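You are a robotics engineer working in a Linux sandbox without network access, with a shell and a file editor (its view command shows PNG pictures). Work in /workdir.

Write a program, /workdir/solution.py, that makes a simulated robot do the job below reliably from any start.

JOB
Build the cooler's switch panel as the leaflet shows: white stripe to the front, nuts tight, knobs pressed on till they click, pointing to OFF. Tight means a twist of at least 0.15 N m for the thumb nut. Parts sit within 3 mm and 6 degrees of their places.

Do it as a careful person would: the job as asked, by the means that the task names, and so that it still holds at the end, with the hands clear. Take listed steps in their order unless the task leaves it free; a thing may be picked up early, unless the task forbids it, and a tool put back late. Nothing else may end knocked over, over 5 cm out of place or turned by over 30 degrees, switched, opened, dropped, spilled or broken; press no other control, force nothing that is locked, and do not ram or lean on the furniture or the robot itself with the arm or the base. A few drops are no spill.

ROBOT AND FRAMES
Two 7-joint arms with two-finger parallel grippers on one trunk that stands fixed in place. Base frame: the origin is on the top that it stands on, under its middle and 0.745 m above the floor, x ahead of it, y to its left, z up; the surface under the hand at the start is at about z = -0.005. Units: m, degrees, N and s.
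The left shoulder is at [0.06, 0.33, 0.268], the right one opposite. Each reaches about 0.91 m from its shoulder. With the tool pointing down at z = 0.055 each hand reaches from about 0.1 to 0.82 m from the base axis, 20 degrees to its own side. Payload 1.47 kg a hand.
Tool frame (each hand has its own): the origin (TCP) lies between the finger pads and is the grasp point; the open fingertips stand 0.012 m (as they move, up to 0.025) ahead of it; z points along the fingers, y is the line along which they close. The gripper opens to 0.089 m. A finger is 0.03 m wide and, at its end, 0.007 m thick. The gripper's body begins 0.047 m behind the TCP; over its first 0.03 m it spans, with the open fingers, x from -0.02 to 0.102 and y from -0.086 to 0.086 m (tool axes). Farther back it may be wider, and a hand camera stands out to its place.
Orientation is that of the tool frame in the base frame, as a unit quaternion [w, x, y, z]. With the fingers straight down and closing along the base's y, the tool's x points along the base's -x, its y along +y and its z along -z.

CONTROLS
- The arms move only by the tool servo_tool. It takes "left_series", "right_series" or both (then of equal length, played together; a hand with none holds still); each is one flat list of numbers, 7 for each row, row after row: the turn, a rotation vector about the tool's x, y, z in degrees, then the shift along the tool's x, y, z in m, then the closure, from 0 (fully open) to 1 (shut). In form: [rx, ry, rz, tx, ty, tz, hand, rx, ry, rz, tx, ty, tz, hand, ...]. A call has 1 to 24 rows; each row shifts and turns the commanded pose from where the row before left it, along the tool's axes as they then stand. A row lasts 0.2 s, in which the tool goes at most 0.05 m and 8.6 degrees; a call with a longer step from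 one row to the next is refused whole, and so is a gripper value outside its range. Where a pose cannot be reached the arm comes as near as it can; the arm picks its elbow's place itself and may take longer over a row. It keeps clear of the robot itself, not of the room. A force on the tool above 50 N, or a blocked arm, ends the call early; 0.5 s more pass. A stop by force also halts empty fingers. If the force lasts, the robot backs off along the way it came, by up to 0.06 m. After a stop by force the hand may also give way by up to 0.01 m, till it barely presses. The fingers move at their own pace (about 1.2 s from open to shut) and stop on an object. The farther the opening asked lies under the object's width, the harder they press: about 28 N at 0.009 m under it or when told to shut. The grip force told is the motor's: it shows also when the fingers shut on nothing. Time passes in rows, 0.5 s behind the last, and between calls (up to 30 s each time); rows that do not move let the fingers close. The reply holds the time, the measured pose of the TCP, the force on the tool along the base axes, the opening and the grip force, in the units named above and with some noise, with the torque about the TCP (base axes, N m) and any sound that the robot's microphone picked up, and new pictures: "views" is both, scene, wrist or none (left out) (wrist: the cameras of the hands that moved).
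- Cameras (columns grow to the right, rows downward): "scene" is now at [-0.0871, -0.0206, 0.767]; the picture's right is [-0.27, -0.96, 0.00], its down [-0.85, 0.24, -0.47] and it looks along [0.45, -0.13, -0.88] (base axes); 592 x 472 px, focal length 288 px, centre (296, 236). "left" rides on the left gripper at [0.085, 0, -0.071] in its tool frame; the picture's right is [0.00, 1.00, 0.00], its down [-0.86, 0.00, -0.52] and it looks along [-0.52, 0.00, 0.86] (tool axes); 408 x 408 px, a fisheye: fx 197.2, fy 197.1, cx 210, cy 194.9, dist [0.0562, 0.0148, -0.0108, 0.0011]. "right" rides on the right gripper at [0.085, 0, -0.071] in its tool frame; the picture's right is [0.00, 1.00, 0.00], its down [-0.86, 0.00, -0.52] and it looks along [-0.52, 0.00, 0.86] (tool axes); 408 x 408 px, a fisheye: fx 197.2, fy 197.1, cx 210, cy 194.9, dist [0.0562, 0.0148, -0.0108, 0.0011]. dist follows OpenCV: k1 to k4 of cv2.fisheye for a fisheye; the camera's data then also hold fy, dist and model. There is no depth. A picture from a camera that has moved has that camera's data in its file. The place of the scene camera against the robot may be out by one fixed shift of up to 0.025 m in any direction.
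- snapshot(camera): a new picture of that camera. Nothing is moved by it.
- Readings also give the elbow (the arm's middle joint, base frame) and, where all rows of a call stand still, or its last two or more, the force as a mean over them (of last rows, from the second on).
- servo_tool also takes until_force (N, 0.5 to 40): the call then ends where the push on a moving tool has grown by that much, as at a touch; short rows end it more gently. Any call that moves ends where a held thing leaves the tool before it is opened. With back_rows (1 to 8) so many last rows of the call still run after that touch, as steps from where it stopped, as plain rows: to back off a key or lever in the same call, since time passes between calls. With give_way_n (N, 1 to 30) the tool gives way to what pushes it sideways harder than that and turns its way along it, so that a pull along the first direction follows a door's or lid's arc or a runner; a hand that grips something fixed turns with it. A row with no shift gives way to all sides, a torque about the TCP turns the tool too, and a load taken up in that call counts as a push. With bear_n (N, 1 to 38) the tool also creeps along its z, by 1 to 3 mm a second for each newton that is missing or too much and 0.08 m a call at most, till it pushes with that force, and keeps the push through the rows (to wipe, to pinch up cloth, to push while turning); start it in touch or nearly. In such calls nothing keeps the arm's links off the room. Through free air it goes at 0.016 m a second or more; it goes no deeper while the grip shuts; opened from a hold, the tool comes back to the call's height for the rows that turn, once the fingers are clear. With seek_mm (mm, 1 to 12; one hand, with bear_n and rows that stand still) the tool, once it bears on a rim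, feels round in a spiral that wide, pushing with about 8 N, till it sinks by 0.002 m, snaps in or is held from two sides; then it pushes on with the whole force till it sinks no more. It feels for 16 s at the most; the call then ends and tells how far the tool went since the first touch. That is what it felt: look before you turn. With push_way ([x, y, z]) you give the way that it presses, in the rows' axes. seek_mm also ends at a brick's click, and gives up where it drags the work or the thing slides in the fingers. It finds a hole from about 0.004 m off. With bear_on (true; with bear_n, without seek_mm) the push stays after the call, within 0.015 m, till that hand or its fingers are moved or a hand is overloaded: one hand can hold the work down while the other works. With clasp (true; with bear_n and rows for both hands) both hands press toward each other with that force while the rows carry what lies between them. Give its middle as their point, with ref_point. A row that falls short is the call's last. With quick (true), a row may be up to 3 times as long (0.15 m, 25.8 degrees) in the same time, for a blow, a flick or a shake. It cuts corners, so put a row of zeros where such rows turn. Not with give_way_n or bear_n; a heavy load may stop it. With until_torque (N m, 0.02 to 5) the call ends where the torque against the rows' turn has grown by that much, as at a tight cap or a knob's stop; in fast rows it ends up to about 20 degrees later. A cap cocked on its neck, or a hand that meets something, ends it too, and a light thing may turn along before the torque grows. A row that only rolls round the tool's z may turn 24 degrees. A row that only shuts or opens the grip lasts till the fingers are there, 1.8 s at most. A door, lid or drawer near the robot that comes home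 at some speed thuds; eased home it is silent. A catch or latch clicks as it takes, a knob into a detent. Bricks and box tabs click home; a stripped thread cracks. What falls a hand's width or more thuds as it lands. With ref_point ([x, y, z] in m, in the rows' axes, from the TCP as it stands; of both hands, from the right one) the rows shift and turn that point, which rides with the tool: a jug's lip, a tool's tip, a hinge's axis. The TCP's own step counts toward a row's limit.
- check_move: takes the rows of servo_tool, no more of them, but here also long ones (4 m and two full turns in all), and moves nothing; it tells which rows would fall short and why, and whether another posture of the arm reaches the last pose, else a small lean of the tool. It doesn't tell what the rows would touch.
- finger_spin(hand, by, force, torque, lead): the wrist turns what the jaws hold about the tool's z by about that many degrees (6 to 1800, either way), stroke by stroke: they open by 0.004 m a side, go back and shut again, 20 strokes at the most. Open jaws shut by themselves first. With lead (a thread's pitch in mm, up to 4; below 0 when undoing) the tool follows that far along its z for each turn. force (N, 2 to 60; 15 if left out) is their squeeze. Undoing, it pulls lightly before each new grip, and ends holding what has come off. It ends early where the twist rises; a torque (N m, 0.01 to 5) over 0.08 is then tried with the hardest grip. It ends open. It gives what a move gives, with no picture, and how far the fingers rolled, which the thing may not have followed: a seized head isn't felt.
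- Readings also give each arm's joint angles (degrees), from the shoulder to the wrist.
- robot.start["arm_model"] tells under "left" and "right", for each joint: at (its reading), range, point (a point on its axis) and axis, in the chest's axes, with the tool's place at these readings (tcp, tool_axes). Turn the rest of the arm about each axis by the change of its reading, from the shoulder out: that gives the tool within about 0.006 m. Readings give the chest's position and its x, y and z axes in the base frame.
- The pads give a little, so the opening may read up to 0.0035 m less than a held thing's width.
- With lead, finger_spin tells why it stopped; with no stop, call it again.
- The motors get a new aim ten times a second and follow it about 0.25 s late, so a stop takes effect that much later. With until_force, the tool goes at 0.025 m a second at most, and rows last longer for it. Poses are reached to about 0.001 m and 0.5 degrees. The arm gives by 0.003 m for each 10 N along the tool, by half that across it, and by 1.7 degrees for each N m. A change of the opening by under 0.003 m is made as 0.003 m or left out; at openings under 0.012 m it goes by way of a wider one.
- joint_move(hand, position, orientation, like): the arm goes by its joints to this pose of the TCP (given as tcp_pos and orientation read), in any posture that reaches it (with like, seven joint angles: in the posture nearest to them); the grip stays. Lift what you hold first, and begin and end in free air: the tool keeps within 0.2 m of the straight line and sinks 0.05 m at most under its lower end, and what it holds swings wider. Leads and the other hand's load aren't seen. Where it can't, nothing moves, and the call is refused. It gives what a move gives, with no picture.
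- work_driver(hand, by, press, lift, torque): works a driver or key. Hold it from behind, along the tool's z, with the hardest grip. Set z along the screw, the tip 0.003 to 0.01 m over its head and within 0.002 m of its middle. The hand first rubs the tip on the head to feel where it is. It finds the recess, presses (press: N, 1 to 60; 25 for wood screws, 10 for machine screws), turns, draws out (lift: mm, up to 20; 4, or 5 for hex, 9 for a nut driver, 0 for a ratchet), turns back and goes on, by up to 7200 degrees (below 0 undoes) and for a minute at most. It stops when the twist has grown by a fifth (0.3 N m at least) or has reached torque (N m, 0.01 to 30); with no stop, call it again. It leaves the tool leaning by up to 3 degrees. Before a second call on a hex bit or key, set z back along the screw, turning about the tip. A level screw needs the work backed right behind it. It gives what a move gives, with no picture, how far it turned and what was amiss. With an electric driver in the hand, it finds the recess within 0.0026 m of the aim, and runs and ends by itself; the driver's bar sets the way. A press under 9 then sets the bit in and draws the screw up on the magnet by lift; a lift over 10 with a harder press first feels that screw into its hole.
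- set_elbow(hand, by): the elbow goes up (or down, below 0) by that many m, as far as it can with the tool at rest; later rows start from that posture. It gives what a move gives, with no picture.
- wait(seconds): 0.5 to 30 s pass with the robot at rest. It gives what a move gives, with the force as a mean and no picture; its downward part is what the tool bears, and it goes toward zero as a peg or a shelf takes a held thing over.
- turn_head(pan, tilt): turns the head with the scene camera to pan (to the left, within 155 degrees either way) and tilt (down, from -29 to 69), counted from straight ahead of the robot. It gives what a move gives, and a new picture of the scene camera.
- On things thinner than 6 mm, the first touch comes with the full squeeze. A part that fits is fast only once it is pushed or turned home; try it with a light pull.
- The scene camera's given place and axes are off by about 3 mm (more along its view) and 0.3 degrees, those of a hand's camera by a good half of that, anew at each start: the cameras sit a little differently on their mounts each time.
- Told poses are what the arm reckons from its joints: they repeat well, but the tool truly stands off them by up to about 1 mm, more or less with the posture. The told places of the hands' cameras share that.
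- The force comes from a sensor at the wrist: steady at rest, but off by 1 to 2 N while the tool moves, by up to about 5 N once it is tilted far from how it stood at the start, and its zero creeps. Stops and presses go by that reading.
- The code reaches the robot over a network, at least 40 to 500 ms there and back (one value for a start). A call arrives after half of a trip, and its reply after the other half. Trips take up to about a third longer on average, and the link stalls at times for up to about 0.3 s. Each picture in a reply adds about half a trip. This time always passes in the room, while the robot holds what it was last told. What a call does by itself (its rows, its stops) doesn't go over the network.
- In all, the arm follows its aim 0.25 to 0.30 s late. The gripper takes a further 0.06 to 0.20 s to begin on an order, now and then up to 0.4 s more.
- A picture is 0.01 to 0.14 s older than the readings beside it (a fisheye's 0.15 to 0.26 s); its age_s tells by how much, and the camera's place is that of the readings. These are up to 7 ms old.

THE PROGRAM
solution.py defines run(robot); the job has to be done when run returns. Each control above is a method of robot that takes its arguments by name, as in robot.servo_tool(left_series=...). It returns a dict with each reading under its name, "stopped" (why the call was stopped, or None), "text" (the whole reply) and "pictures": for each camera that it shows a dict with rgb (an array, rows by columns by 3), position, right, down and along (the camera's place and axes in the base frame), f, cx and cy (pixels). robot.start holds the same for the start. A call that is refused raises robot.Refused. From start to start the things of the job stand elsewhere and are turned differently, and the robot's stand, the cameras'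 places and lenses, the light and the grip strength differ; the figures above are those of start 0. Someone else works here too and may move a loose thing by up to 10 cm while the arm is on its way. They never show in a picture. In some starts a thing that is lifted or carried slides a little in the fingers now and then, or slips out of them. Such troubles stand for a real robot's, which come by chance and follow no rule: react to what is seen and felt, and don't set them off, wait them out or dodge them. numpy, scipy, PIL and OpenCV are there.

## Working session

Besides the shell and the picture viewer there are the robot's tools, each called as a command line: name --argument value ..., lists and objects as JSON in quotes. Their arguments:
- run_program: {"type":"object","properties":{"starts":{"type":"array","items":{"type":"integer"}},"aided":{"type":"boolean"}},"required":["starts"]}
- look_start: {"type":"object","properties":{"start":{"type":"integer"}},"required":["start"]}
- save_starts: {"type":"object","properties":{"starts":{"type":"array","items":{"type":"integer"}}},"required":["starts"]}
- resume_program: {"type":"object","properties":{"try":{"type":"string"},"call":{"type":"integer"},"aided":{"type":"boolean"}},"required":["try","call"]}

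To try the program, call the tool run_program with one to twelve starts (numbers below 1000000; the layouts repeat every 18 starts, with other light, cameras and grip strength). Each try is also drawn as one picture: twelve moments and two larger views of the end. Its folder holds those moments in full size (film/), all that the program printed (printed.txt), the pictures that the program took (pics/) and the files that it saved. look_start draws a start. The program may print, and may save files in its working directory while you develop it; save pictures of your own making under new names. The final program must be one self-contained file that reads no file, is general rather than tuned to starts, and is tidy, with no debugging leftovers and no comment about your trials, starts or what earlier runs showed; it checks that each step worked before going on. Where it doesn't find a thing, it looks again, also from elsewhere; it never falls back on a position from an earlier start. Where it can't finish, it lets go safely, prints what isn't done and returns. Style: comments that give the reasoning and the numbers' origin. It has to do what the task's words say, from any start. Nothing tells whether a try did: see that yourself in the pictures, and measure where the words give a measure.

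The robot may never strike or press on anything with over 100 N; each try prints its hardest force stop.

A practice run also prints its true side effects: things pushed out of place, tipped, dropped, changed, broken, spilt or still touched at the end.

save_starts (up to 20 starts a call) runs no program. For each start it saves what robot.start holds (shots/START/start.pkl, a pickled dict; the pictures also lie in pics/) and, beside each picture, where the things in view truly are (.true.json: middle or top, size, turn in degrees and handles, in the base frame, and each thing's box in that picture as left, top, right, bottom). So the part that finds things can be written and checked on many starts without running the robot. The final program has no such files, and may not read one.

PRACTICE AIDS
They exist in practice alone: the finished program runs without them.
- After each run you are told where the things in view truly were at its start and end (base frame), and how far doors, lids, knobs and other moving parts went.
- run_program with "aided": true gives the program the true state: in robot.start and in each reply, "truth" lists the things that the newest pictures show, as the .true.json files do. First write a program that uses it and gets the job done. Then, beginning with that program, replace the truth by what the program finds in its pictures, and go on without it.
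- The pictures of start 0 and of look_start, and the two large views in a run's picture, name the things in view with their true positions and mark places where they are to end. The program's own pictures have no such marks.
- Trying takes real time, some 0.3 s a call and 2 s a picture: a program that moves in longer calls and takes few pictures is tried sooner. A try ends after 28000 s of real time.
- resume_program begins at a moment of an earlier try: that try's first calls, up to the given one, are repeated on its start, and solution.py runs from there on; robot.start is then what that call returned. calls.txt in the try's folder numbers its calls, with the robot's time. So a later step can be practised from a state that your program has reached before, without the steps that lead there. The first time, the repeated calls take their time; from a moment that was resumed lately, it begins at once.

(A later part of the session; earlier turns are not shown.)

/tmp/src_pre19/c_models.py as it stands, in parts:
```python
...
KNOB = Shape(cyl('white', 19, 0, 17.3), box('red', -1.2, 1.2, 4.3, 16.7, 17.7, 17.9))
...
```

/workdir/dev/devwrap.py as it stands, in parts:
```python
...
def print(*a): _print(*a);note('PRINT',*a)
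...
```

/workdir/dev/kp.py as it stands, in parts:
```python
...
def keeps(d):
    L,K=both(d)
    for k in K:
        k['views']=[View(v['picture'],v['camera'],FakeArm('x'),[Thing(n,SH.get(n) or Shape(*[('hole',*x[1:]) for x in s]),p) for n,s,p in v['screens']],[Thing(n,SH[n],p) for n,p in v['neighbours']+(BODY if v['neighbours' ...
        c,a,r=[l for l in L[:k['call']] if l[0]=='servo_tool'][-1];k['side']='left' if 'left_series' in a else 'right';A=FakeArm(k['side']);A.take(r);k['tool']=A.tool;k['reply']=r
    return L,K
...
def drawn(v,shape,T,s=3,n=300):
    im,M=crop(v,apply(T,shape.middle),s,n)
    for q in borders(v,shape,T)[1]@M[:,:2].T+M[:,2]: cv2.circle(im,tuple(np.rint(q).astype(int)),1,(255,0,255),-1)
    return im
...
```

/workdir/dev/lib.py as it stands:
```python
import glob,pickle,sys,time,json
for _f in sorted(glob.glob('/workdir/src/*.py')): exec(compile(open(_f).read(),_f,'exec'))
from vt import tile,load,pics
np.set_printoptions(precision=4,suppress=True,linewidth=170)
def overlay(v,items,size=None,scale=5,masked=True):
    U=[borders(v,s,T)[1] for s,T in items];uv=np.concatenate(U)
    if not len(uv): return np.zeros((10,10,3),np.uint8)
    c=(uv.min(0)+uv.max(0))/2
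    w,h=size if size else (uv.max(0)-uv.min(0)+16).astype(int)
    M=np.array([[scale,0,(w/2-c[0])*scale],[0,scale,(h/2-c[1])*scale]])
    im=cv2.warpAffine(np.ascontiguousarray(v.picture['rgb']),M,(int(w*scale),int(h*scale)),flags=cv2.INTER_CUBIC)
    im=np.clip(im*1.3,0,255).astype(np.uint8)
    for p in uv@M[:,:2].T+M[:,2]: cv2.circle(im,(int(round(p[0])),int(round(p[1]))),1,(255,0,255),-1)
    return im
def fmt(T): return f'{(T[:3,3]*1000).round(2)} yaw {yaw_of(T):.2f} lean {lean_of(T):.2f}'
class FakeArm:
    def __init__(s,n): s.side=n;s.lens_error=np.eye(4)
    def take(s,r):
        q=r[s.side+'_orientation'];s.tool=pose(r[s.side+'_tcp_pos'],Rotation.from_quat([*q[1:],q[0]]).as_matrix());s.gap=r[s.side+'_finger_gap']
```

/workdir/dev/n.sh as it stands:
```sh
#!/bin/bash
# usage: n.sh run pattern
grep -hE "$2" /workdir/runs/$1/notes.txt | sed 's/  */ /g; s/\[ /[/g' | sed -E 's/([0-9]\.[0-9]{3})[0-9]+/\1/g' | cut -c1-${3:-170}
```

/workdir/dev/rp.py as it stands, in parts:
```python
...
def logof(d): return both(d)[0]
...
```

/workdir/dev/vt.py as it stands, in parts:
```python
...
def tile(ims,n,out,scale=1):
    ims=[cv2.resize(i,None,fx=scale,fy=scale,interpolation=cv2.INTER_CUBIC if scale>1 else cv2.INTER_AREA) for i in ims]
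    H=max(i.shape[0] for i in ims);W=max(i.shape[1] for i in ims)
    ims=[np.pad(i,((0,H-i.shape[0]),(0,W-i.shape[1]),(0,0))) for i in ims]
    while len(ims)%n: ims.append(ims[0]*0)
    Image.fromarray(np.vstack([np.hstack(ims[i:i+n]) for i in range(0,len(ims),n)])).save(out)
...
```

run_program --starts '[37,38,42,43,44,45,46,49,51,53,26,9]' --aided true

```text
start 37: the program ran to its end; ended at 271 s after 108 calls; force stops 0; side effects: none; picture: runs/019_start37/film.png
truly, at the start (base frame, m): blue switch middle [0.124, 0.648, 0.019], turned -55.0 degrees; black switch middle [0.229, 0.69, 0.019], turned 91.0 degrees; yellow switch middle [0.069, 0.541, 0.019], turned 40.0 degrees; capacitor middle [0.084, 0.443, 0.009], turned 104.0 degrees; pilot lamp middle [0.268, 0.626, 0.014], turned 152.0 degrees; fuse holder middle [0.231, 0.738, 0.015], turned 112.0 degrees; face plate middle [0.324, 0.423, 0.012], turned -89.0 degrees; thumb nut middle [0.318, 0.111, 0.006], turned 14.0 degrees; thumb nut middle [0.34, 0.027, 0.006], turned 21.0 degrees; pointer knob middle [0.338, 0.2, 0.008], turned -64.0 degrees; pointer knob middle [0.241, 0.114, 0.008], turned -104.0 degrees; pointer knob middle [0.18, -0.024, 0.008], turned -67.0 degrees; panel leaflet middle [0.495, 0.221, 0.132], turned -88.0 degrees; panel chassis middle [0.224, 0.33, 0.029], turned -86.0 degrees
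truly, at the end (base frame, m): blue switch middle [0.124, 0.648, 0.019], turned -55.0 degrees; black switch middle [0.229, 0.69, 0.019], turned 91.0 degrees; yellow switch middle [0.069, 0.541, 0.019], turned 40.0 degrees; capacitor middle [0.084, 0.443, 0.009], turned 104.0 degrees; pilot lamp middle [0.268, 0.626, 0.014], turned 152.0 degrees; fuse holder middle [0.231, 0.738, 0.015], turned 112.0 degrees; face plate middle [0.324, 0.423, 0.012], turned -89.0 degrees; thumb nut middle [0.318, 0.111, 0.006], turned 14.0 degrees; thumb nut middle [0.34, 0.027, 0.006], turned 21.0 degrees; pointer knob middle [0.338, 0.2, 0.008], turned -64.0 degrees; pointer knob middle [0.241, 0.114, 0.008], turned -104.0 degrees; pointer knob middle [0.18, -0.024, 0.008], turned -67.0 degrees
Stopped, because the yellow switch is not to be found.  Not done: yellow switch, black switch, blue switch, fuse holder, pilot lamp, capacitor, face plate, thumb nut, thumb nut, pointer knob, pointer knob, pointer knob.

start 38: the program ran to its end; ended at 450 s after 253 calls; force stops 0; side effects: none; picture: runs/019_start38/film.png
truly, at the start (base frame, m): blue switch middle [0.317, -0.023, 0.019], turned -24.0 degrees; black switch middle [0.102, -0.02, 0.019], turned 111.0 degrees; yellow switch middle [0.251, -0.09, 0.019], turned 142.0 degrees; capacitor middle [0.217, 0.027, 0.009], turned -56.0 degrees; pilot lamp middle [0.477, -0.074, 0.014], turned 146.0 degrees; fuse holder middle [0.062, 0.082, 0.015], turned 163.0 degrees; face plate middle [0.455, -0.193, 0.012], turned -51.0 degrees; thumb nut middle [0.617, -0.29, 0.006], turned -55.0 degrees; thumb nut middle [0.691, -0.326, 0.006], turned 13.0 degrees; pointer knob middle [0.565, -0.388,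 0.008], turned 4.0 degrees; pointer knob middle [0.455, -0.547, 0.008], turned -97.0 degrees; pointer knob middle [0.536, -0.586, 0.008], turned -27.0 degrees; panel leaflet middle [0.575, 0.007, 0.131], turned -48.0 degrees; panel chassis middle [0.37, -0.259, 0.029], turned -47.0 degrees
truly, at the end (base frame, m): blue switch middle [0.324, -0.203, 0.03], turned -47.0 degrees; black switch middle [0.373, -0.256, 0.03], turned -47.0 degrees; yellow switch middle [0.422, -0.309, 0.03], turned -47.0 degrees; capacitor middle [0.217, 0.027, 0.009], turned -56.0 degrees; pilot lamp middle [0.346, -0.233, 0.025], turned -141.0 degrees; fuse holder middle [0.395, -0.285, 0.026], turned 55.0 degrees; face plate middle [0.455, -0.193, 0.012], turned -51.0 degrees; thumb nut middle [0.617, -0.29, 0.006], turned -55.0 degrees; pointer knob middle [0.565, -0.388, 0.008], turned 4.0 degrees; pointer knob middle [0.455, -0.547, 0.008], turned -97.0 degrees; pointer knob middle [0.536, -0.586, 0.008], turned -27.0 degrees
Trying again: the pilot lamp is not seen to sit in its place.
Stopped, because the pilot lamp is not to be found.  Not done: pilot lamp, capacitor, face plate, thumb nut, thumb nut, pointer knob, pointer knob, pointer knob.

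start 42: the program ran to its end; ended at 908 s after 465 calls; force stops 0; side effects: none; picture: runs/019_start42/film.png
truly, at the start (base frame, m): blue switch middle [0.539, 0.456, 0.017], turned -131.0 degrees; black switch middle [0.68, 0.414, 0.017], turned -121.0 degrees; yellow switch middle [0.456, 0.496, 0.017], turned -144.0 degrees; capacitor middle [0.505, 0.284, 0.007], turned 23.0 degrees; pilot lamp middle [0.435, 0.424, 0.012], turned 75.0 degrees; fuse holder middle [0.602, 0.54, 0.013], turned -54.0 degrees; face plate middle [0.382, 0.032, 0.01], turned 43.0 degrees; thumb nut middle [0.243, 0.01, 0.004], turned -2.0 degrees; thumb nut middle [0.186, -0.062, 0.004], turned -38.0 degrees; pointer knob middle [0.172, 0.219, 0.006], turned -100.0 degrees; pointer knob middle [0.163, 0.008, 0.006], turned 168.0 degrees; pointer knob middle [0.103, -0.024, 0.006], turned -152.0 degrees; panel leaflet middle [0.57, -0.009, 0.129], turned -139.0 degrees; panel chassis middle [0.351, 0.242, 0.027], turned -139.0 degrees
truly, at the end (base frame, m): blue switch middle [0.408, 0.286, 0.028], turned -138.0 degrees; black switch middle [0.354, 0.239, 0.028], turned -139.0 degrees; yellow switch middle [0.3, 0.192, 0.028], turned -139.0 degrees; capacitor middle [0.505, 0.284, 0.007], turned 23.0 degrees; pilot lamp middle [0.435, 0.424, 0.012], turned 75.0 degrees; fuse holder middle [0.324, 0.218, 0.024], turned -42.0 degrees; face plate middle [0.382, 0.032, 0.01], turned 43.0 degrees; thumb nut middle [0.243, 0.01, 0.004], turned -2.0 degrees; thumb nut middle [0.186, -0.062, 0.004], turned -38.0 degrees; pointer knob middle [0.172, 0.219, 0.006], turned -100.0 degrees; pointer knob middle [0.163, 0.008, 0.006], turned 168.0 degrees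; pointer knob middle [0.103, -0.024, 0.006], turned -152.0 degrees; panel leaflet middle [0.57, -0.009, 0.129], turned -139.0 degrees
Trying again: the fuse holder is not seen to sit in its place.
Trying again: the right arm has no clear way.
Trying again: the right arm has no clear way.
Trying again: the right arm has no clear way.
Trying again: the right arm has no clear way.
Trying again: the right arm has no clear way.
Stopped, because the fuse holder is not to be found.  Not done: fuse holder, pilot lamp, capacitor, face plate, thumb nut, thumb nut, pointer knob, pointer knob, pointer knob.

start 43: the program ran to its end; ended at 1150 s after 737 calls; force stops 0; side effects: none; picture: runs/019_start43/film.png
truly, at the start (base frame, m): blue switch middle [0.022, -0.089, 0.015], turned -43.0 degrees; yellow switch middle [0.086, -0.118, 0.015], turned -10.0 degrees; capacitor middle [0.319, -0.29, 0.006], turned -122.0 degrees; pilot lamp middle [0.047, 0.226, 0.011], turned 18.0 degrees; fuse holder middle [0.043, -0.159, 0.011], turned -118.0 degrees; face plate middle [0.368, -0.086, 0.008], turned -27.0 degrees; thumb nut middle [0.5, -0.24, 0.002], turned 50.0 degrees; thumb nut middle [0.586, -0.334, 0.002], turned 70.0 degrees; pointer knob middle [0.402, -0.337, 0.004], turned 19.0 degrees; pointer knob middle [0.51, -0.378, 0.004], turned 177.0 degrees; pointer knob middle [0.656, -0.353, 0.004], turned -13.0 degrees; panel leaflet middle [0.542, 0.015, 0.128], turned -40.0 degrees; panel chassis middle [0.281, -0.163, 0.026], turned -44.0 degrees
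truly, at the end (base frame, m): blue switch middle [0.231, -0.111, 0.026], turned -44.0 degrees; black switch middle [0.283, -0.161, 0.026], turned -44.0 degrees; yellow switch middle [0.335, -0.211, 0.026], turned -44.0 degrees; pilot lamp middle [0.254, -0.139, 0.022], turned -175.0 degrees; fuse holder middle [0.306, -0.188, 0.022], turned -42.0 degrees; face plate middle [0.28, -0.163, 0.019], turned -44.0 degrees; thumb nut middle [0.182, -0.069, 0.039], turned 116.0 degrees; thumb nut middle [0.38, -0.258, 0.039], turned 79.0 degrees; pointer knob middle [0.332, -0.214, 0.044], turned -44.0 degrees; pointer knob middle [0.228, -0.114, 0.044], turned -44.0 degrees; pointer knob middle [0.28, -0.164, 0.044], turned -43.0 degrees
Trying again: the fingers shut to 0 mm, which is not the width of the yellow switch.
Trying again: the capacitor is not seen to sit in its place.
The panel is built.

start 44: the program ran to its end; ended at 475 s after 290 calls; force stops 0; side effects: none; picture: runs/019_start44/film.png
truly, at the start (base frame, m): blue switch middle [0.359, 0.391, 0.012], turned 47.0 degrees; black switch middle [0.162, 0.44, 0.012], turned 173.0 degrees; yellow switch middle [0.403, 0.27, 0.012], turned -14.0 degrees; capacitor middle [0.342, 0.45, 0.002], turned 11.0 degrees; pilot lamp middle [0.477, 0.165, 0.007], turned 112.0 degrees; fuse holder middle [0.133, 0.128, 0.008], turned -65.0 degrees; face plate middle [0.384, 0.049, 0.005], turned -75.0 degrees; thumb nut middle [0.501, -0.079, -0.001], turned -28.0 degrees; thumb nut middle [0.394, -0.161, -0.001], turned -7.0 degrees; pointer knob middle [0.216, -0.174, 0.001], turned -79.0 degrees; pointer knob middle [0.321, -0.217, 0.001], turned 140.0 degrees; pointer knob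 middle [0.432, -0.257, 0.001], turned -111.0 degrees; panel leaflet middle [0.617, 0.13, 0.124], turned -83.0 degrees; panel chassis middle [0.286, 0.084, 0.022], turned -83.0 degrees
truly, at the end (base frame, m): blue switch middle [0.282, 0.157, 0.023], turned -83.0 degrees; black switch middle [0.29, 0.085, 0.023], turned -83.0 degrees; yellow switch middle [0.299, 0.014, 0.023], turned -83.0 degrees; capacitor middle [0.342, 0.45, 0.002], turned 11.0 degrees; pilot lamp middle [0.477, 0.165, 0.007], turned 112.0 degrees; fuse holder middle [0.291, 0.049, 0.019], turned -58.0 degrees; face plate middle [0.384, 0.049, 0.005], turned -75.0 degrees; thumb nut middle [0.501, -0.079, -0.001], turned -28.0 degrees; thumb nut middle [0.394, -0.161, -0.001], turned -7.0 degrees; pointer knob middle [0.216, -0.174, 0.001], turned -79.0 degrees; pointer knob middle [0.321, -0.217, 0.001], turned 140.0 degrees; pointer knob middle [0.432, -0.257, 0.001], turned -111.0 degrees
Trying again: the left arm refuses the move.
Trying again: the left arm refuses the move.
Trying again: the left arm refuses the move.
Trying again: the fuse holder is not seen to sit in its place.
Stopped, because the fuse holder is not to be found.  Not done: fuse holder, pilot lamp, capacitor, face plate, thumb nut, thumb nut, pointer knob, pointer knob, pointer knob.

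start 45: the program ran to its end; ended at 1513 s after 864 calls; force stops 0; side effects: none; picture: runs/019_start45/film.png
truly, at the start (base frame, m): blue switch middle [0.346, 0.386, 0.01], turned -97.0 degrees; black switch middle [0.412, 0.44, 0.01], turned -93.0 degrees; yellow switch middle [0.214, 0.271, 0.01], turned -70.0 degrees; capacitor middle [0.24, 0.593, 0.001], turned -136.0 degrees; pilot lamp middle [0.447, 0.129, 0.006], turned 112.0 degrees; fuse holder middle [0.455, 0.185, 0.006], turned -177.0 degrees; face plate middle [0.386, 0.118, 0.003], turned -96.0 degrees; thumb nut middle [0.439, -0.061, -0.003], turned -13.0 degrees; thumb nut middle [0.331, -0.194, -0.003], turned -41.0 degrees; pointer knob middle [0.164, -0.025, -0.001], turned -81.0 degrees; pointer knob middle [0.088, -0.167, -0.001], turned -163.0 degrees; pointer knob middle [0.11, -0.25, -0.001], turned -103.0 degrees; panel leaflet middle [0.586, 0.046, 0.123], turned -96.0 degrees; panel chassis middle [0.254, 0.079, 0.021], turned -96.0 degrees
truly, at the end (base frame, m): yellow switch middle [0.25, 0.006, 0.021], turned -96.0 degrees; fuse holder middle [0.25, 0.042, 0.017], turned -174.0 degrees; face plate middle [0.254, 0.078, 0.014], turned -96.0 degrees; thumb nut middle [0.268, 0.215, 0.034], turned -90.0 degrees; thumb nut middle [0.24, -0.058, 0.034], turned -62.0 degrees; pointer knob middle [0.254, 0.078, 0.039], turned -94.0 degrees; pointer knob middle [0.261, 0.149, 0.039], turned -86.0 degrees; pointer knob middle [0.373, 0.075, 0.01], turned 0.0 degrees
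Trying again: the pointer knob is not seen to sit in its place.
Trying again: the pointer knob slipped out of the fingers.
Stopped, because twenty goes did not do it.  Not done: pointer knob.

start 46: the program ran to its end; ended at 1193 s after 684 calls; force stops 0; side effects: none; picture: runs/019_start46/film.png
truly, at the start (base frame, m): blue switch middle [0.411, 0.52, 0.017], turned -122.0 degrees; black switch middle [0.667, 0.468, 0.017], turned 90.0 degrees; yellow switch middle [0.448, 0.461, 0.017], turned 12.0 degrees; capacitor middle [0.497, 0.328, 0.008], turned -92.0 degrees; pilot lamp middle [0.727, 0.302, 0.013], turned 130.0 degrees; fuse holder middle [0.795, 0.311, 0.013], turned 115.0 degrees; face plate middle [0.421, 0.12, 0.01], turned 54.0 degrees; thumb nut middle [0.253, 0.071, 0.004], turned -77.0 degrees; thumb nut middle [0.235, -0.05, 0.004], turned -43.0 degrees; pointer knob middle [0.137, 0.184, 0.006], turned -100.0 degrees; pointer knob middle [0.065, 0.116, 0.006], turned -164.0 degrees; pointer knob middle [0.151, 0.047, 0.006], turned -148.0 degrees; panel leaflet middle [0.583, 0.035, 0.13], turned -133.0 degrees; panel chassis middle [0.344, 0.258, 0.028], turned -133.0 degrees
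truly, at the end (base frame, m): black switch middle [0.345, 0.254, 0.028], turned -133.0 degrees; yellow switch middle [0.296, 0.202, 0.028], turned -133.0 degrees; pilot lamp middle [0.368, 0.283, 0.024], turned 147.0 degrees; fuse holder middle [0.318, 0.231, 0.024], turned -20.0 degrees; face plate middle [0.342, 0.257, 0.021], turned -133.0 degrees; thumb nut middle [0.437, 0.357, 0.041], turned -36.0 degrees; thumb nut middle [0.249, 0.158, 0.041], turned -67.0 degrees; pointer knob middle [0.343, 0.257, 0.046], turned -132.0 degrees; pointer knob middle [0.293, 0.205, 0.046], turned -132.0 degrees; pointer knob middle [0.391, 0.31, 0.046], turned -129.0 degrees
Trying again: the fingers shut to 0 mm, which is not the width of the yellow switch.
The panel is built.

start 49: the program ran to its end; ended at 953 s after 619 calls; force stops 0; side effects: none; picture: runs/019_start49/film.png
truly, at the start (base frame, m): blue switch middle [0.159, -0.003, 0.015], turned -164.0 degrees; black switch middle [0.309, 0.164, 0.015], turned 145.0 degrees; yellow switch middle [0.14, -0.185, 0.015], turned -96.0 degrees; capacitor middle [0.291, -0.128, 0.005], turned -91.0 degrees; pilot lamp middle [0.381, -0.363, 0.01], turned 102.0 degrees; fuse holder middle [0.401, -0.065, 0.011], turned 96.0 degrees; face plate middle [0.325, -0.341, 0.008], turned -90.0 degrees; thumb nut middle [0.376, -0.558, 0.002], turned 10.0 degrees; thumb nut middle [0.36, -0.667, 0.002], turned 19.0 degrees; pointer knob middle [0.167, -0.479, 0.004], turned -38.0 degrees; pointer knob middle [0.272, -0.583, 0.004], turned -161.0 degrees; pointer knob middle [0.228, -0.703, 0.004], turned -42.0 degrees; panel leaflet middle [0.545, -0.374, 0.127], turned -88.0 degrees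; panel chassis middle [0.247, -0.315, 0.025], turned -91.0 degrees
truly, at the end (base frame, m): yellow switch middle [0.25, -0.388, 0.026], turned -90.0 degrees; pilot lamp middle [0.248, -0.28, 0.021], turned 102.0 degrees; fuse holder middle [0.247, -0.352, 0.022], turned 35.0 degrees; face plate middle [0.247, -0.315, 0.019], turned -91.0 degrees; thumb nut middle [0.249, -0.179, 0.039], turned 120.0 degrees; thumb nut middle [0.246, -0.453, 0.039], turned 35.0 degrees; pointer knob middle [0.246, -0.388, 0.044], turned -92.0 degrees; pointer knob middle [0.248, -0.244, 0.044], turned -90.0 degrees; pointer knob middle [0.247, -0.315, 0.044], turned -92.0 degrees
The panel is built.

start 51: the program ran to its end; ended at 883 s after 462 calls; force stops 0; side effects: none; picture: runs/019_start51/film.png
truly, at the start (base frame, m): blue switch middle [0.187, -0.034, 0.02], turned -104.0 degrees; black switch middle [0.023, -0.114, 0.02], turned 176.0 degrees; yellow switch middle [0.137, -0.118, 0.02], turned -82.0 degrees; capacitor middle [0.253, -0.098, 0.01], turned -27.0 degrees; pilot lamp middle [0.066, -0.031, 0.015], turned -77.0 degrees; fuse holder middle [0.133, -0.278, 0.016], turned 52.0 degrees; face plate middle [0.462, -0.237, 0.012], turned 136.0 degrees; thumb nut middle [0.542, -0.409, 0.007], turned 29.0 degrees; thumb nut middle [0.619, -0.397, 0.007], turned 17.0 degrees; pointer knob middle [0.385, -0.5, 0.009], turned -13.0 degrees; pointer knob middle [0.55, -0.476, 0.009], turned -92.0 degrees; pointer knob middle [0.611, -0.515, 0.009], turned -44.0 degrees; panel leaflet middle [0.606, -0.132, 0.132], turned -50.0 degrees; panel chassis middle [0.327, -0.272, 0.03], turned -51.0 degrees
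truly, at the end (base frame, m): blue switch middle [0.285, -0.213, 0.031], turned -51.0 degrees; black switch middle [0.33, -0.269, 0.031], turned -51.0 degrees; yellow switch middle [0.375, -0.325, 0.031], turned -51.0 degrees; capacitor middle [0.253, -0.098, 0.01], turned -27.0 degrees; pilot lamp middle [0.066, -0.031, 0.015], turned -77.0 degrees; fuse holder middle [0.133, -0.278, 0.016], turned 52.0 degrees; face plate middle [0.462, -0.237, 0.012], turned 136.0 degrees; thumb nut middle [0.542, -0.409, 0.007], turned 29.0 degrees; thumb nut middle [0.619, -0.397, 0.007], turned 17.0 degrees; pointer knob middle [0.385, -0.5, 0.009], turned -13.0 degrees; pointer knob middle [0.55, -0.476, 0.009], turned -92.0 degrees; pointer knob middle [0.611, -0.515, 0.009], turned -44.0 degrees
Trying again: the right arm has no clear way.
Trying again: the left arm has no clear way.
Trying again: the left arm has no clear way.
Trying again: the left arm has no clear way.
Trying again: the left arm has no clear way.
Trying again: the left arm has no clear way.
Trying again: the left arm has no clear way.
Trying again: the left arm has no clear way.
Trying again: the left arm has no clear way.
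Trying again: the left arm has no clear way.
Trying again: the left arm has no clear way.
Trying again: the left arm has no clear way.
Trying again: the left arm has no clear way.
Trying again: the left arm has no clear way.
Stopped, because twenty goes did not do it.  Not done: fuse holder, pilot lamp, capacitor, face plate, thumb nut, thumb nut, pointer knob, pointer knob, pointer knob.

start 53: the program ran to its end; ended at 1151 s after 747 calls; force stops 0; side effects: none; picture: runs/019_start53/film.png
truly, at the start (base frame, m): blue switch middle [0.287, -0.109, 0.019], turned -55.0 degrees; black switch middle [0.186, -0.006, 0.019], turned 69.0 degrees; yellow switch middle [0.177, -0.137, 0.019], turned 148.0 degrees; capacitor middle [0.394, -0.249, 0.01], turned -48.0 degrees; pilot lamp middle [0.367, -0.196, 0.015], turned 180.0 degrees; fuse holder middle [0.235, -0.083, 0.015], turned -51.0 degrees; face plate middle [0.295, -0.347, 0.012], turned -93.0 degrees; thumb nut middle [0.38, -0.513, 0.006], turned -38.0 degrees; thumb nut middle [0.382, -0.593, 0.006], turned 111.0 degrees; pointer knob middle [0.141, -0.541, 0.008], turned -29.0 degrees; pointer knob middle [0.164, -0.635, 0.008], turned -111.0 degrees; pointer knob middle [0.317, -0.639, 0.008], turned 123.0 degrees; panel leaflet middle [0.534, -0.312, 0.132], turned -94.0 degrees
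truly, at the end (base frame, m): yellow switch middle [0.211, -0.403, 0.03], turned -95.0 degrees; pilot lamp middle [0.216, -0.295, 0.026], turned 146.0 degrees; fuse holder middle [0.211, -0.367, 0.026], turned -85.0 degrees; face plate middle [0.214, -0.331, 0.023], turned -95.0 degrees; thumb nut middle [0.225, -0.195, 0.043], turned 66.0 degrees; thumb nut middle [0.202, -0.468, 0.043], turned 159.0 degrees; pointer knob middle [0.207, -0.403, 0.048], turned -95.0 degrees; pointer knob middle [0.213, -0.331, 0.048], turned -98.0 degrees; pointer knob middle [0.22, -0.259, 0.048], turned -95.0 degrees
Trying again: the fingers shut to 0 mm, which is not the width of the capacitor.
Trying again: the left hand cannot get down with the face plate.
Trying again: the left hand cannot get down with the face plate.
The panel is built.

start 26: the program ran to its end; ended at 792 s after 394 calls; force stops 0; side effects: none; picture: runs/019_start26/film.png
truly, at the start (base frame, m): blue switch middle [0.252, 0.025, 0.015], turned 47.0 degrees; black switch middle [0.055, 0.075, 0.015], turned 173.0 degrees; yellow switch middle [0.296, -0.095, 0.015], turned -14.0 degrees; capacitor middle [0.235, 0.084, 0.006], turned 11.0 degrees; pilot lamp middle [0.371, -0.2, 0.011], turned 112.0 degrees; face plate middle [0.278, -0.316, 0.008], turned -75.0 degrees; thumb nut middle [0.394, -0.445, 0.002], turned -28.0 degrees; thumb nut middle [0.288, -0.527, 0.002], turned -7.0 degrees; pointer knob middle [0.11, -0.539, 0.004], turned -79.0 degrees; pointer knob middle [0.214, -0.582, 0.004], turned 140.0 degrees; pointer knob middle [0.326, -0.623, 0.004], turned -111.0 degrees; panel leaflet middle [0.511, -0.235, 0.128], turned -83.0 degrees; panel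 chassis middle [0.179, -0.282, 0.026], turned -83.0 degrees
truly, at the end (base frame, m): blue switch middle [0.173, -0.21, 0.026], turned -83.0 degrees; black switch middle [0.183, -0.281, 0.026], turned -83.0 degrees; yellow switch middle [0.191, -0.353, 0.026], turned -83.0 degrees; capacitor middle [0.235, 0.084, 0.006], turned 11.0 degrees; pilot lamp middle [0.174, -0.246, 0.022], turned 89.0 degrees; fuse holder middle [0.183, -0.317, 0.022], turned -178.0 degrees; face plate middle [0.278, -0.316, 0.008], turned -75.0 degrees; thumb nut middle [0.394, -0.445, 0.002], turned -28.0 degrees; thumb nut middle [0.288, -0.527, 0.002], turned -7.0 degrees; pointer knob middle [0.11, -0.539, 0.004], turned -79.0 degrees; pointer knob middle [0.214, -0.582, 0.004], turned 140.0 degrees; pointer knob middle [0.326, -0.623, 0.004], turned -111.0 degrees
Trying again: the pilot lamp is not seen to sit in its place.
Stopped, because the pilot lamp is not to be found.  Not done: pilot lamp, capacitor, face plate, thumb nut, thumb nut, pointer knob, pointer knob, pointer knob.

start 9: the program ran to its end; ended at 444 s after 257 calls; force stops 0; side effects: none; picture: runs/019_start9/film.png
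truly, at the start (base frame, m): blue switch middle [0.366, 0.585, 0.016], turned -97.0 degrees; black switch middle [0.432, 0.639, 0.016], turned -93.0 degrees; yellow switch middle [0.234, 0.47, 0.016], turned -70.0 degrees; capacitor middle [0.26, 0.792, 0.007], turned -136.0 degrees; pilot lamp middle [0.466, 0.328, 0.012], turned 112.0 degrees; fuse holder middle [0.475, 0.384, 0.012], turned -177.0 degrees; face plate middle [0.406, 0.317, 0.009], turned -96.0 degrees; thumb nut middle [0.459, 0.138, 0.003], turned -13.0 degrees; thumb nut middle [0.35, 0.005, 0.003], turned -41.0 degrees; pointer knob middle [0.184, 0.174, 0.005], turned -81.0 degrees; pointer knob middle [0.108, 0.032, 0.005], turned -163.0 degrees; pointer knob middle [0.13, -0.051, 0.005], turned -103.0 degrees; panel leaflet middle [0.606, 0.245, 0.129], turned -96.0 degrees; panel chassis middle [0.274, 0.278, 0.027], turned -96.0 degrees
truly, at the end (base frame, m): blue switch middle [0.284, 0.348, 0.027], turned -95.0 degrees; black switch middle [0.277, 0.277, 0.027], turned -95.0 degrees; yellow switch middle [0.271, 0.205, 0.027], turned -96.0 degrees; capacitor middle [0.26, 0.792, 0.007], turned -136.0 degrees; pilot lamp middle [0.278, 0.313, 0.023], turned 166.0 degrees; fuse holder middle [0.27, 0.241, 0.023], turned 88.0 degrees; face plate middle [0.406, 0.317, 0.009], turned -96.0 degrees; thumb nut middle [0.459, 0.138, 0.003], turned -13.0 degrees; thumb nut middle [0.35, 0.005, 0.003], turned -41.0 degrees; pointer knob middle [0.184, 0.174, 0.005], turned -81.0 degrees; pointer knob middle [0.108, 0.032, 0.005], turned -163.0 degrees; pointer knob middle [0.13, -0.051, 0.005], turned -103.0 degrees
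Trying again: the pilot lamp is not seen to sit in its place.
Stopped, because the pilot lamp is not to be found.  Not done: pilot lamp, capacitor, face plate, thumb nut, thumb nut, pointer knob, pointer knob, pointer knob.
```

```bash
cd /workdir && for r in 38 42 43 44 26 9; do grep -B2 "not seen to sit" runs/019_start$r/notes.txt | sed 's/  */ /g' | cut -c1-170 | head -2; done; echo; dev/n.sh 019_start45 "knob|touch|seek|top|snap" 150 | sed -n '/PLAN pointer/,$p' | head -44; echo;  dev/n.sh 019_start46 "measure pointer|touch|seek|top|snap" 150 | sed -n '/measure pointer/,$p'
```

```text
[273/319#161] touch 3 [ 0.0257 0.2797 -1.1586] [ 0.3 -0.3 0.4] T[0.7 0.1 2.5 y146.0 l0]
[282/325#167] measure pilot lamp 2 0 0.4507 <[ 345.5 -232.8 7.5] y73.0 l0.0> 0.6687 0 T[0.5 -0.2 2.5 y146.0 l0]
[225/273#142] touch 3 [-0.3621 -0.3112 -0.8119] [0.1 0.4 0.2] T[-0.2 0.3 2.1 y-54.2 l0]
[233/279#148] measure fuse holder 2 0 0.6127 <[324.9 217.5 6. ] y11.1 l0.0> 0.5791 2.415e-06 T[-0.9 0.5 2.0 y-53.1 l0]
[445/480#287] seek [-1.6854 1.6932 -1.3815] [-0.1 0.8 0.5] stopped in row 3 (left hand): it sank and bears again, or is held from two sides; the commanded pose is now the
[452/486#293] measure capacitor 2 0.4799 0.5969 <[212. -74.8 3.7] y45.9 l0.0> 17.2 90.45 T[-12.0 -12.2 2.3 y-89.9 l0]
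[302/344#186] touch 3 [-0.086 0.1217 -0.5359] [-0.1 0. 0.6] T[0.3 -0.4 1.9 y-64.8 l0]
[310/350#192] measure fuse holder 2 0 0.5624 <[291.5 49.6 1.1] y6.8 l0.0> 0.8063 0 T[-0.5 -0.6 1.9 y-64.8 l0]
[423/427#226] touch 3 [ 0.015 0.0118 -1.7357] [-0.2 0. 0.6] T[0.7 -1.8 1.4 y111.7 l0]
[432/434#232] measure pilot lamp 2 0 0.7179 <[ 173.6 -245.2 4.5] y-23.0 l0.0> 0.9707 2.958e-06 T[0.4 -0.8 1.5 y112.0 l0]
[270/308#168] touch 3 [ 0.0157 0.0592 -0.9884] [0.1 0.2 0.4] T[-0.8 -0.2 2.2 y111.4 l0]
[278/314#174] measure pilot lamp 2 0 0.6218 <[278.8 313.5 4.8] y54.6 l0.0> 1.308 0 T[-0.8 -0.5 2.2 y111.4 l0]

[778/863#454] PLAN pointer knob left 97.49 True <[0. 0. 27.8] y15.0 l180.0> [86. 14. 1. 120. -0. 46. -65.] [40. -31. 2. 165. 2. 46. -40.]
[799/877#462] measure pointer knob 2 0.613 0.868 <[87.7 -166.7 -11.5] y-162.0 l0.0> 0.361 5 T[0.3 -0.3 1.5 y-1.0 l0]
[807/883#467] grip pointer knob 0.037 [-0.025 -0.116 0.47 ] [-0.5 0. 0.2]
[823/907#480] touch 3 [-0.088 0.111 5.921] [-0.9 -0.2 0.5] T[0.2 0.2 5.2 y0.5 l0]
[831/915#486] measure pointer knob 2 0.320 0.492 <[262.1 148.9 33.8] y-85.6 l0.0> 1.28 10 T[-0.1 2.1 -1.8 y-11.4 l0]
[831/915#486] PRINT Trying again: the pointer knob is not seen to sit in its place.
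[831/923#486] PLAN pointer knob right 24.62 True <[0. 0. 27.8] y165.0 l180.0> [66. 17. 1. 114. -0. 49. -12.] [73. 17. -7. 114. 3. 48. -4.]
[852/938#493] measure pointer knob 2 0.402 0.595 <[262.3 152.4 32.6] y-107.6 l0.0> 3.707 22 T[-0.3 -1.4 -0.6 y10.6 l0]
[852/946#493] PLAN pointer knob right 22.2 True <[0. 0. 27.8] y-165.0 l180.0> [67. 17. 0. 113. -0. 49. -20.] [67. 17. 1. 114. -0. 48. -32.]
[869/958#499] measure pointer knob 2 0.503 0.686 <[262.1 152.4 31.7] y-106.6 l0.0> 0.937 1 T[-0.1 -1.4 0.3 y9.6 l0]
[877/966#504] grip pointer knob 0.038 [-0.967 -0.242 -0.22 ] [-0.2 0.3 -0.4]
[896/990#519] touch 3 [0.003 0.244 2.934] [-0.2 0. 0.5] T[0.8 -1.2 -0.8 y9.3 l0]
[904/998#525] measure pointer knob 2 0.549 0.681 <[261.4 151.5 30.9] y-94.6 l0.0> 1.065 1 T[0.6 -0.5 1.1 y8.6 l0]
[913/1007#531] measure pointer knob 2 0.569 0.882 <[261.5 150.9 29.7] y-92.6 l0.0> 1.331 2 T[0.5 0.1 2.3 y6.6 l0]
[922/1014#536] top [0.533 -0.145 1.252]
[932/1033#546] press snap [-1.2 -3.5 19.2] 1.6
[939/1041#551] measure pointer knob 2 0.574 0.845 <[261.7 150.4 28.2] y-92.6 l0.0> 1.584 0 T[0.3 -0.4 1.8 y6.6 l0]
[941/1048#552] PLAN pointer knob right 122.7 True <[0. 0. 27.8] y165.0 l180.0> [71. -17. 0. 156. 0. 41. -12.] [65. 6. -1. 130. 0. 44. -5.]
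[955/1058#558] measure pointer knob 2 0.726 0.939 <[164.3 -25.9 -11.8] y-83.0 l0.0> 0.698 1 T[-0.3 0.9 1.8 y2.0 l0]
[964/1065#563] grip pointer knob 0.038 [1.409 0.250 0.152 ] [-0.3 0.1 -0.2]
[983/1091#578] touch 3 [0.066 -0.244 8.806] [-0.5 0.1 -0.3] T[0.5 -0.1 2.3 y1.5 l0]
[985/1096#579] touch 8 [-0.133 -0.344 8.406] [-0.4 -0.4 0.1] T[0.7 -0.0 1.7 y1.5 l0]
[988/1104#580] seek [0.366 0.155 0.506] [-0.8 -0.3 0.5] stopped in row 3 (right hand): it sank and bears again, or is held from two sides; the command
[997/1112#586] measure pointer knob 2 0.714 0.919 <[254.9 80.7 29.3] y-95.6 l0.0> 0.748 0 T[0.1 0.3 2.7 y1.6 l0]
[1007/1121#592] measure pointer knob 2 0.736 0.926 <[255. 80.7 29.3] y-96.6 l0.0> 0.091 1 T[-0.0 0.3 2.7 y2.6 l0]
[1016/1128#597] top [0.591 0.232 1.578]
[1026/1151#608] press snap [-1.4 -3.4 21.5] 1.5
[1033/1159#613] measure pointer knob 2 0.750 0.970 <[253.6 77.8 28.6] y-95.6 l0.0> 3.259 1 T[0.4 0.2 1.4 y1.6 l0]
[1036/1163#614] PLAN pointer knob left 263.3 True <[-2.9 0.8 30.8] y165.0 l165.0> [65. 20. 17. 117. 8. 33. 132.] [47. -13. 8. 153. 26. 34. 104.]
[1049/1171#619] measure pointer knob 1 0.756 0.870 <[109.3 -249.9 -11.4] y-109.0 l0.0> 0.989 2 T[0.7 -0.1 1.4 y6.0 l0]
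[1057/1177#624] grip pointer knob 0.038 [-1.097 0.370 -6.853] [-0.3 -1. 0.2]
[1058/1178#625] PRINT Trying again: the pointer knob slipped out of the fingers.
[1076/1192#635] cand pointer knob 0.792 <[125.4 -239.3 6.5] y-173.4 l180.0> 0.391
[1076/1192#635] found pointer knob 0.792 <[125.4 -239.3 6.5] y-173.4 l180.0>
[1076/1193#635] PLAN pointer knob left 206.6 False <[-3.1 3.1 -13.1] y135.0 l30.0> [19. 24. 56. 129. 15. 22. 108.] [69. 52. -28. 76. -3. 111. 151.]
[1085/1198#638] measure pointer knob 1 0.827 0.944 <[124.9 -240.1 6.5] y-173.4 l180.0> 0.907 0.002 T[0.1 0.1 -16.5 y69.4 l0]
[1093/1204#643] grip pointer knob 0.038 [0.385 -0.091 -0.120] [-0.3 -0.7 0.6]
[1110/1223#653] touch 3 [-0.544 0.374 -0.685] [-3.5 0.7 0.5] T[1.1 -1.9 -24.6 y177.9 l90]
[1113/1226#655] PLAN pointer knob right 166.4 False <[-8.5 8.5 15. ] y-45.0 l120.0> [85. 42. -26. 83. -5. 79. -48.] [76. 50. -29. 80. -9. 106. 146.]
[1128/1236#662] measure pointer knob 2 0.315 0.736 <[373.7 82.9 8. ] y28.2 l90.0> 16.45 174.2 T[0.0 1.0 -23.0 y-6.2 l90]
[1128/1237#662] PLAN pointer knob left 154.5 False <[3.1 11.6 15. ] y-105.0 l120.0> [45. 29. 0. 97. -8. 83. -13.] [75. 66. -25. 50. -11. 117. 141.]
[1144/1248#669] measure pointer knob 2 0.212 0.686 <[381.1 71.6 8.2] y-144.0 l90.0> 13.55 172.2 T[2.2 -2.8 -23.2 y166.0 l90]
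[1144/1250#669] PLAN pointer knob left 324 False <[2. 7.5 10.7] y36.3 l90.0> [52. -2. -13. 141. -1. 41. -15.] [48. 14. 2. 121. -1. 45. -64.]
[1155/1259#675] measure pointer knob 2 0.560 0.755 <[380.6 68.6 8.8] y-158.2 l90.0> 3.068 14.21 T[0.8 -0.9 -23.8 y-179.8 l90]

[892/1012#495] measure pointer knob 2 0.653 0.886 <[150.4 47.2 -3.7] y-152.0 l0.0> 1.217 0 T[0.6 -0.2 0.7 y4.0 l0]
[921/1044#515] touch 3 [0.134 0.112 9.507] [-0.4 0.1 0.4] T[0.4 -0.0 1.3 y4.1 l0]
[923/1048#516] touch 8 [0.334 0.012 9.307] [-0.7 -0.1 0.6] T[0.3 0.1 1.5 y4.1 l0]
[926/1055#517] seek [-0.165 -1.087 1.407] [-0.5 0.1 0.8] stopped in row 3 (left hand): it sank and bears again, or is held from two sides; the command
[935/1063#523] measure pointer knob 2 0.708 0.970 <[392.1 308.9 36.6] y-133.3 l0.0> 1.469 0 T[0.9 0.1 2.4 y4.3 l0]
[947/1074#530] measure pointer knob 2 0.770 0.933 <[392.1 308.8 36.4] y-132.3 l0.0> 0.219 1 T[0.9 0.2 2.6 y3.3 l0]
[956/1080#535] top [-0.184 -0.152 1.419 ]
[967/1102#546] press snap [-2.5 1.5 22.2] 1.6
[974/1111#551] measure pointer knob 2 0.759 0.948 <[391.3 308.7 35.4] y-132.3 l0.0> 1.316 0 T[0.7 0.3 1.6 y3.3 l0]
[993/1129#559] measure pointer knob 2 0.791 0.964 <[136.9 184.1 -3.9] y-101.0 l0.0> 1.125 1 T[0.1 -0.1 0.9 y1.0 l0]
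[1021/1161#578] touch 3 [-0.079 0.225 8.986] [-1.3 -1.1 -0.4] T[0.4 0.6 0.8 y-0.0 l0]
[1025/1168#579] touch 8 [-0.079 0.425 0.786] [-1.9 -2.9 6.9] T[0.4 0.4 1.0 y0.1 l0]
[1034/1177#585] measure pointer knob 2 0.790 0.962 <[342.9 257.7 36.7] y-134.3 l0.0> 0.704 1 T[0.1 0.3 2.3 y1.3 l0]
[1044/1186#591] measure pointer knob 2 0.804 0.968 <[343.1 257.8 37. ] y-134.3 l0.0> 0.399 0 T[-0.1 0.2 2.0 y1.3 l0]
[1053/1193#596] top [0.349 0.500 1.506]
[1070/1224#612] press snap [-1.8 -2.4 20.8] 1.7
[1077/1232#617] measure pointer knob 2 0.800 0.976 <[342.9 256.8 36.2] y-134.3 l0.0> 1.281 0 T[0.1 0.2 0.8 y2.3 l0]
[1092/1244#626] measure pointer knob 2 0.709 0.891 <[65.2 116.5 -3.3] y-168.0 l0.0> 0.533 0 T[-0.2 -0.5 0.3 y4.0 l0]
[1117/1270#643] touch 3 [0.383 -0.389 9.693] [-1.5 -0.9 -0.2] T[-0.2 -0.7 0.1 y3.4 l0]
[1119/1273#644] touch 8 [0.383 0.310 9.293] [-1.4 -1.2 -0.4] T[-0.2 -0.4 0.5 y3.4 l0]
[1137/1320#645] seek [-0.816 1.310 1.693] [-2. -8.1 9.4] None T[-0.1 -0.3 0.1 y2.6 l1]
[1145/1329#651] measure pointer knob 2 0.825 0.985 <[293.2 206.2 37.5] y-134.3 l0.0> 0.765 1 T[-0.2 -0.2 1.5 y2.3 l0]
[1156/1339#657] measure pointer knob 2 0.828 0.977 <[293.3 206. 37. ] y-134.3 l0.0> 0.610 0 T[-0.3 -0.0 2.0 y2.3 l0]
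[1165/1347#662] top [-0.101 0.396 1.336]
[1180/1381#677] press snap [-0.5 -2.1 22.5] 1.3
[1187/1390#682] measure pointer knob 2 0.817 0.976 <[293.3 204.9 36.3] y-134.3 l0.0> 1.343 0 T[-0.3 0.1 0.7 y2.3 l0]
```

```bash
cd /workdir/dev && python - <<'E'
from kp import *
ims=[]
for n,calls in ((45,(486,493,525,619)),(46,(495,523))):
    L,K=keeps(f'019_start{n}')
    for k in K:
        if k['call'] in calls and k['tag']=='measure':
            ims+=[drawn(v,KNOB,k['at'],4,300) for v in (k['views']*2)[:2]]
tile(ims,4,'/tmp/a.png')
E
```

```text
(no output)
```

View /tmp/a.png

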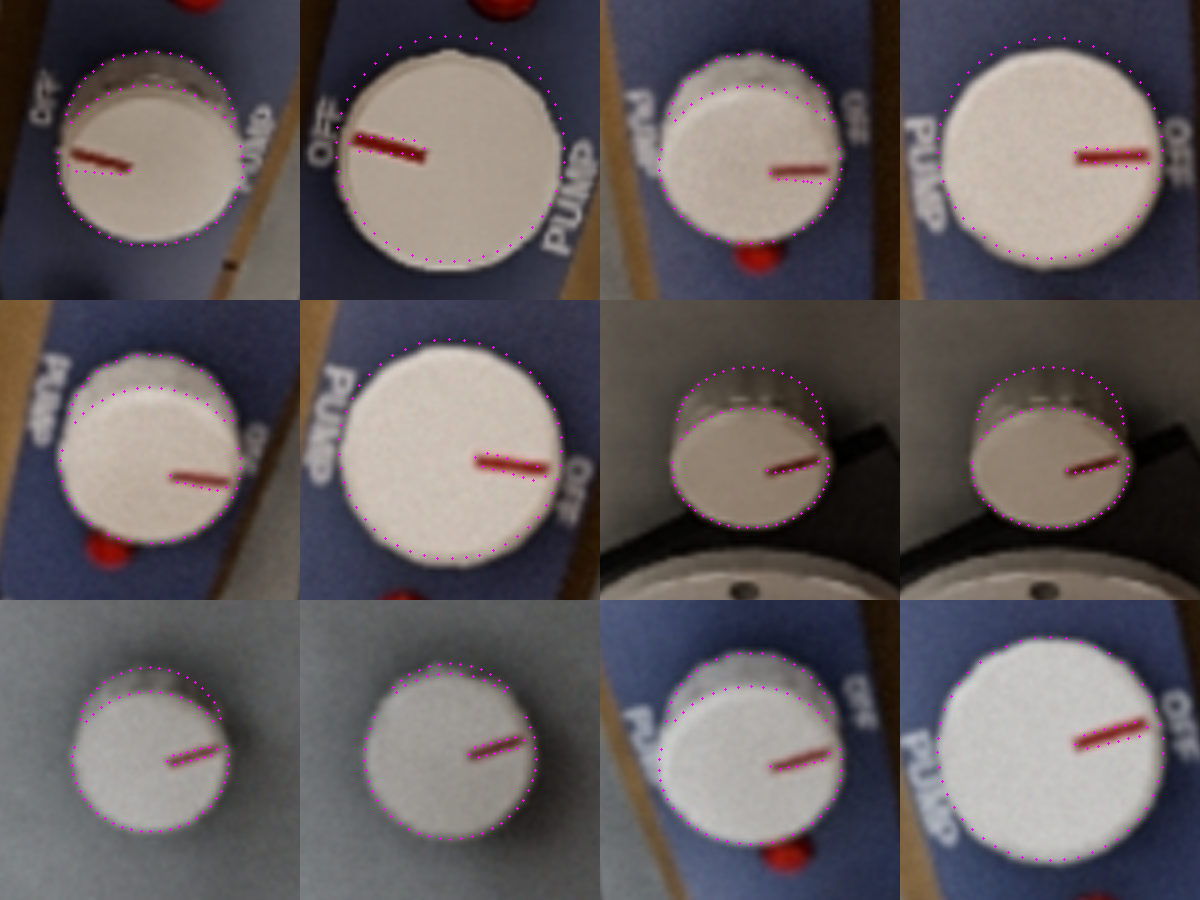

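```bash
cd /workdir && dev/n.sh 019_start37 "chassis|leaflet|found|cand yellow|sweep|noway|PRINT" 110 | head -50; echo; dev/n.sh 019_start44 "REFUSAL|refused" 330 | head -6; echo; dev/n.sh 019_start53 "SHORT" 330|head -5; cd dev; python - <<'E'
from rp import *
L=logof('019_start45')
for i in range(620,625):
    c,k,r=L[i];print(i,c,r.get('left_tcp_pos'),r.get('left_wrist_force'),r.get('left_finger_gap'),(r.get('stopped') or '')[:300],r.get('heard'))
E
```

```text
[12/10#6] sweep left 0.176 0.486
[16/14#8] sweep left 0.110 0.605
[20/17#10] sweep left 0.042 0.672
[24/20#12] sweep left 0.020 0.709
[29/24#14] sweep left 0.014 0.730
[34/27#16] sweep left 0.006 0.741
[34/29#16] chassis <[224.4 331.3 1.7] y-85.7 l0.0> 0.543
[34/34#16] leaflet <[399.3 218.2 -3.2] y-88.3 l30.0> (0.003 0.017)
[34/51#16] found face plate 0.405 <[323.7 424.6 -3.2] y-89.5 l0.0>
[34/59#16] cand yellow switch 0.100 <[322.8 115.3 -3.2] y-165.5 l0.0> 0.570
[34/65#16] cand yellow switch 0.074 <[347.4 23.4 -3.2] y12.6 l0.0> 0.537
[34/70#16] cand yellow switch 0.042 <[266.1 638. -3.2] y-42.9 l0.0> 0.226
[34/70#16] cand yellow switch 0 <[800.3 -112.7 -3.2] y180.0 l0.0> 0.170
[34/71#16] cand yellow switch 0 <[809.3 91.3 -3.2] y180.0 l0.0> 0.163
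[34/72#16] cand yellow switch 0.003 <[738.8 -77.8 -3.2] y-104.4 l0.0> 0.161
[34/73#16] cand yellow switch 0.019 <[704.3 169.8 -3.2] y-146.0 l0.0> 0.155
[34/73#16] cand yellow switch 0.011 <[720.1 285.8 -3.2] y172.1 l0.0> 0.152
[34/76#16] found black switch 0.594 <[232.4 691.8 -3.2] y92.0 l0.0>
[34/78#16] found blue switch 0.545 <[120.8 647.5 -3.2] y-54.9 l0.0>
[34/86#16] found pointer knob 0.517 <[338. 200.9 -3.2] y-65.0 l0.0>
[34/93#16] found pointer knob 0.571 <[240.9 115.6 -3.2] y-110.0 l0.0>
[34/96#16] found pointer knob 0.523 <[179.9 -23. -3.2] y-72.0 l0.0>
[34/96#16] found fuse holder 0.695 <[230.6 740.2 -3.2] y0.0 l0.0>
[34/97#16] found pilot lamp 0.507 <[267.5 627.6 -3.2] y0.0 l0.0>
[34/99#16] found thumb nut 0.549 <[340. 27.1 -3.2] y0.0 l0.0>
[34/100#16] found thumb nut 0.564 <[318.6 111.4 -3.2] y0.0 l0.0>
[34/105#16] found capacitor 0.718 <[84. 444.4 -3.2] y-76.8 l0.0>
[55/119#18] sweep left 0.115 0.037
[59/122#20] sweep left 0.091 0.071
[64/125#22] sweep left 0.065 0.116
[68/128#24] sweep left 0.045 0.163
[73/131#26] sweep left 0.047 0.205
[77/134#28] sweep left 0.035 0.249
[81/137#30] sweep left 0.032 0.284
[86/140#32] sweep left 0.033 0.325
[89/143#34] sweep left 0.028 0.360
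[97/148#37] sweep left 0.025 0.390
[104/153#40] sweep left 0.023 0.426
[109/157#42] sweep left 0.020 0.451
[109/157#42] cand yellow switch 0.010 <[766.1 255.3 -3.2] y-122.1 l0.0> 0.172
[109/158#42] cand yellow switch 0.014 <[678.9 266.6 -3.2] y-159.2 l0.0> 0.170
[109/158#42] cand yellow switch 0 <[844.3 333.3 -3.2] y180.0 l0.0> 0.169
[109/158#42] cand yellow switch 0.019 <[717. -30.6 -3.2] y6.7 l0.0> 0.169
[109/158#42] cand yellow switch 0.058 <[727.2 -184.7 -3.2] y-158.1 l0.0> 0.162
[109/159#42] cand yellow switch 0.085 <[657.9 890.5 -3.2] y-4.9 l0.0> 0.154
[109/159#42] cand yellow switch 0.002 <[757.4 360.6 -3.2] y178.7 l0.0> 0.154
[120/168#45] sweep left 0.107 0.035
[127/172#48] sweep left 0.079 0.064
[136/178#51] sweep left 0.054 0.099
[139/180#53] sweep left 0.041 0.130

[130/182#71] REFUSAL joint_move it found no way there; nothing moved
[130/182#71] refused left [21.5 -39.8 -46.6 163.2 144. -52.5 -1.9] [32.349 -27.421 -21.131 158.575 72.856 -5.717 -19.45 ]
[132/185#72] REFUSAL joint_move it found no way there; nothing moved
[132/185#72] refused left [27.3 -33.9 -34.4 160.7 108.7 -29.2 -11.3] [37.774 -21.232 -8.397 156.262 37.284 17.673 -28.225 ]
[132/185#72] REFUSAL joint_move it found no way there; nothing moved
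[132/185#72] refused left [27.3 -33.9 -34.4 160.7 108.7 -29.2 -11.3] [39.224 -19.757 -5.347 155.637 28.459 23.498 -30.575 ]

[409/441#280] SHORT [73. 51. 6. 60. -6. 69. -15.] left hand would fall short: row 3 (row 3: the arm would meet the robot's body; short by 0.003 m and 0.0 degrees; no clear posture reaches the last pose from here; it does with the tool turned by [-10.0, 11.0, 0.0] degrees about the base axes)
[457/492#314] SHORT [80. 50. -6. 62. 5. 69. 160.] left hand would fall short: row 3 (row 3: the arm would meet the robot's body; short by 0.005 m and 0.0 degrees; no clear posture reaches the last pose from here; it does with the tool turned by [-10.0, 11.0, 0.0] degrees about the base axes)
620 servo_tool [0.1249, -0.227, 0.1078] [-0.4, -0.3, 0.0] 0.054  None
621 check_move None None None  None
622 servo_tool [0.1116, -0.2468, 0.0262] [-0.3, -0.7, -0.1] 0.054  None
623 servo_tool [0.1117, -0.247, 0.0263] [-0.3, -1.0, 0.2] 0.0381  None
624 servo_tool [0.124, -0.2273, 0.1078] [-0.5, -0.8, -0.4] 0.0 stopped in row 5 (left hand): the held thing left the tool; the commanded pose is now the measured one None
```

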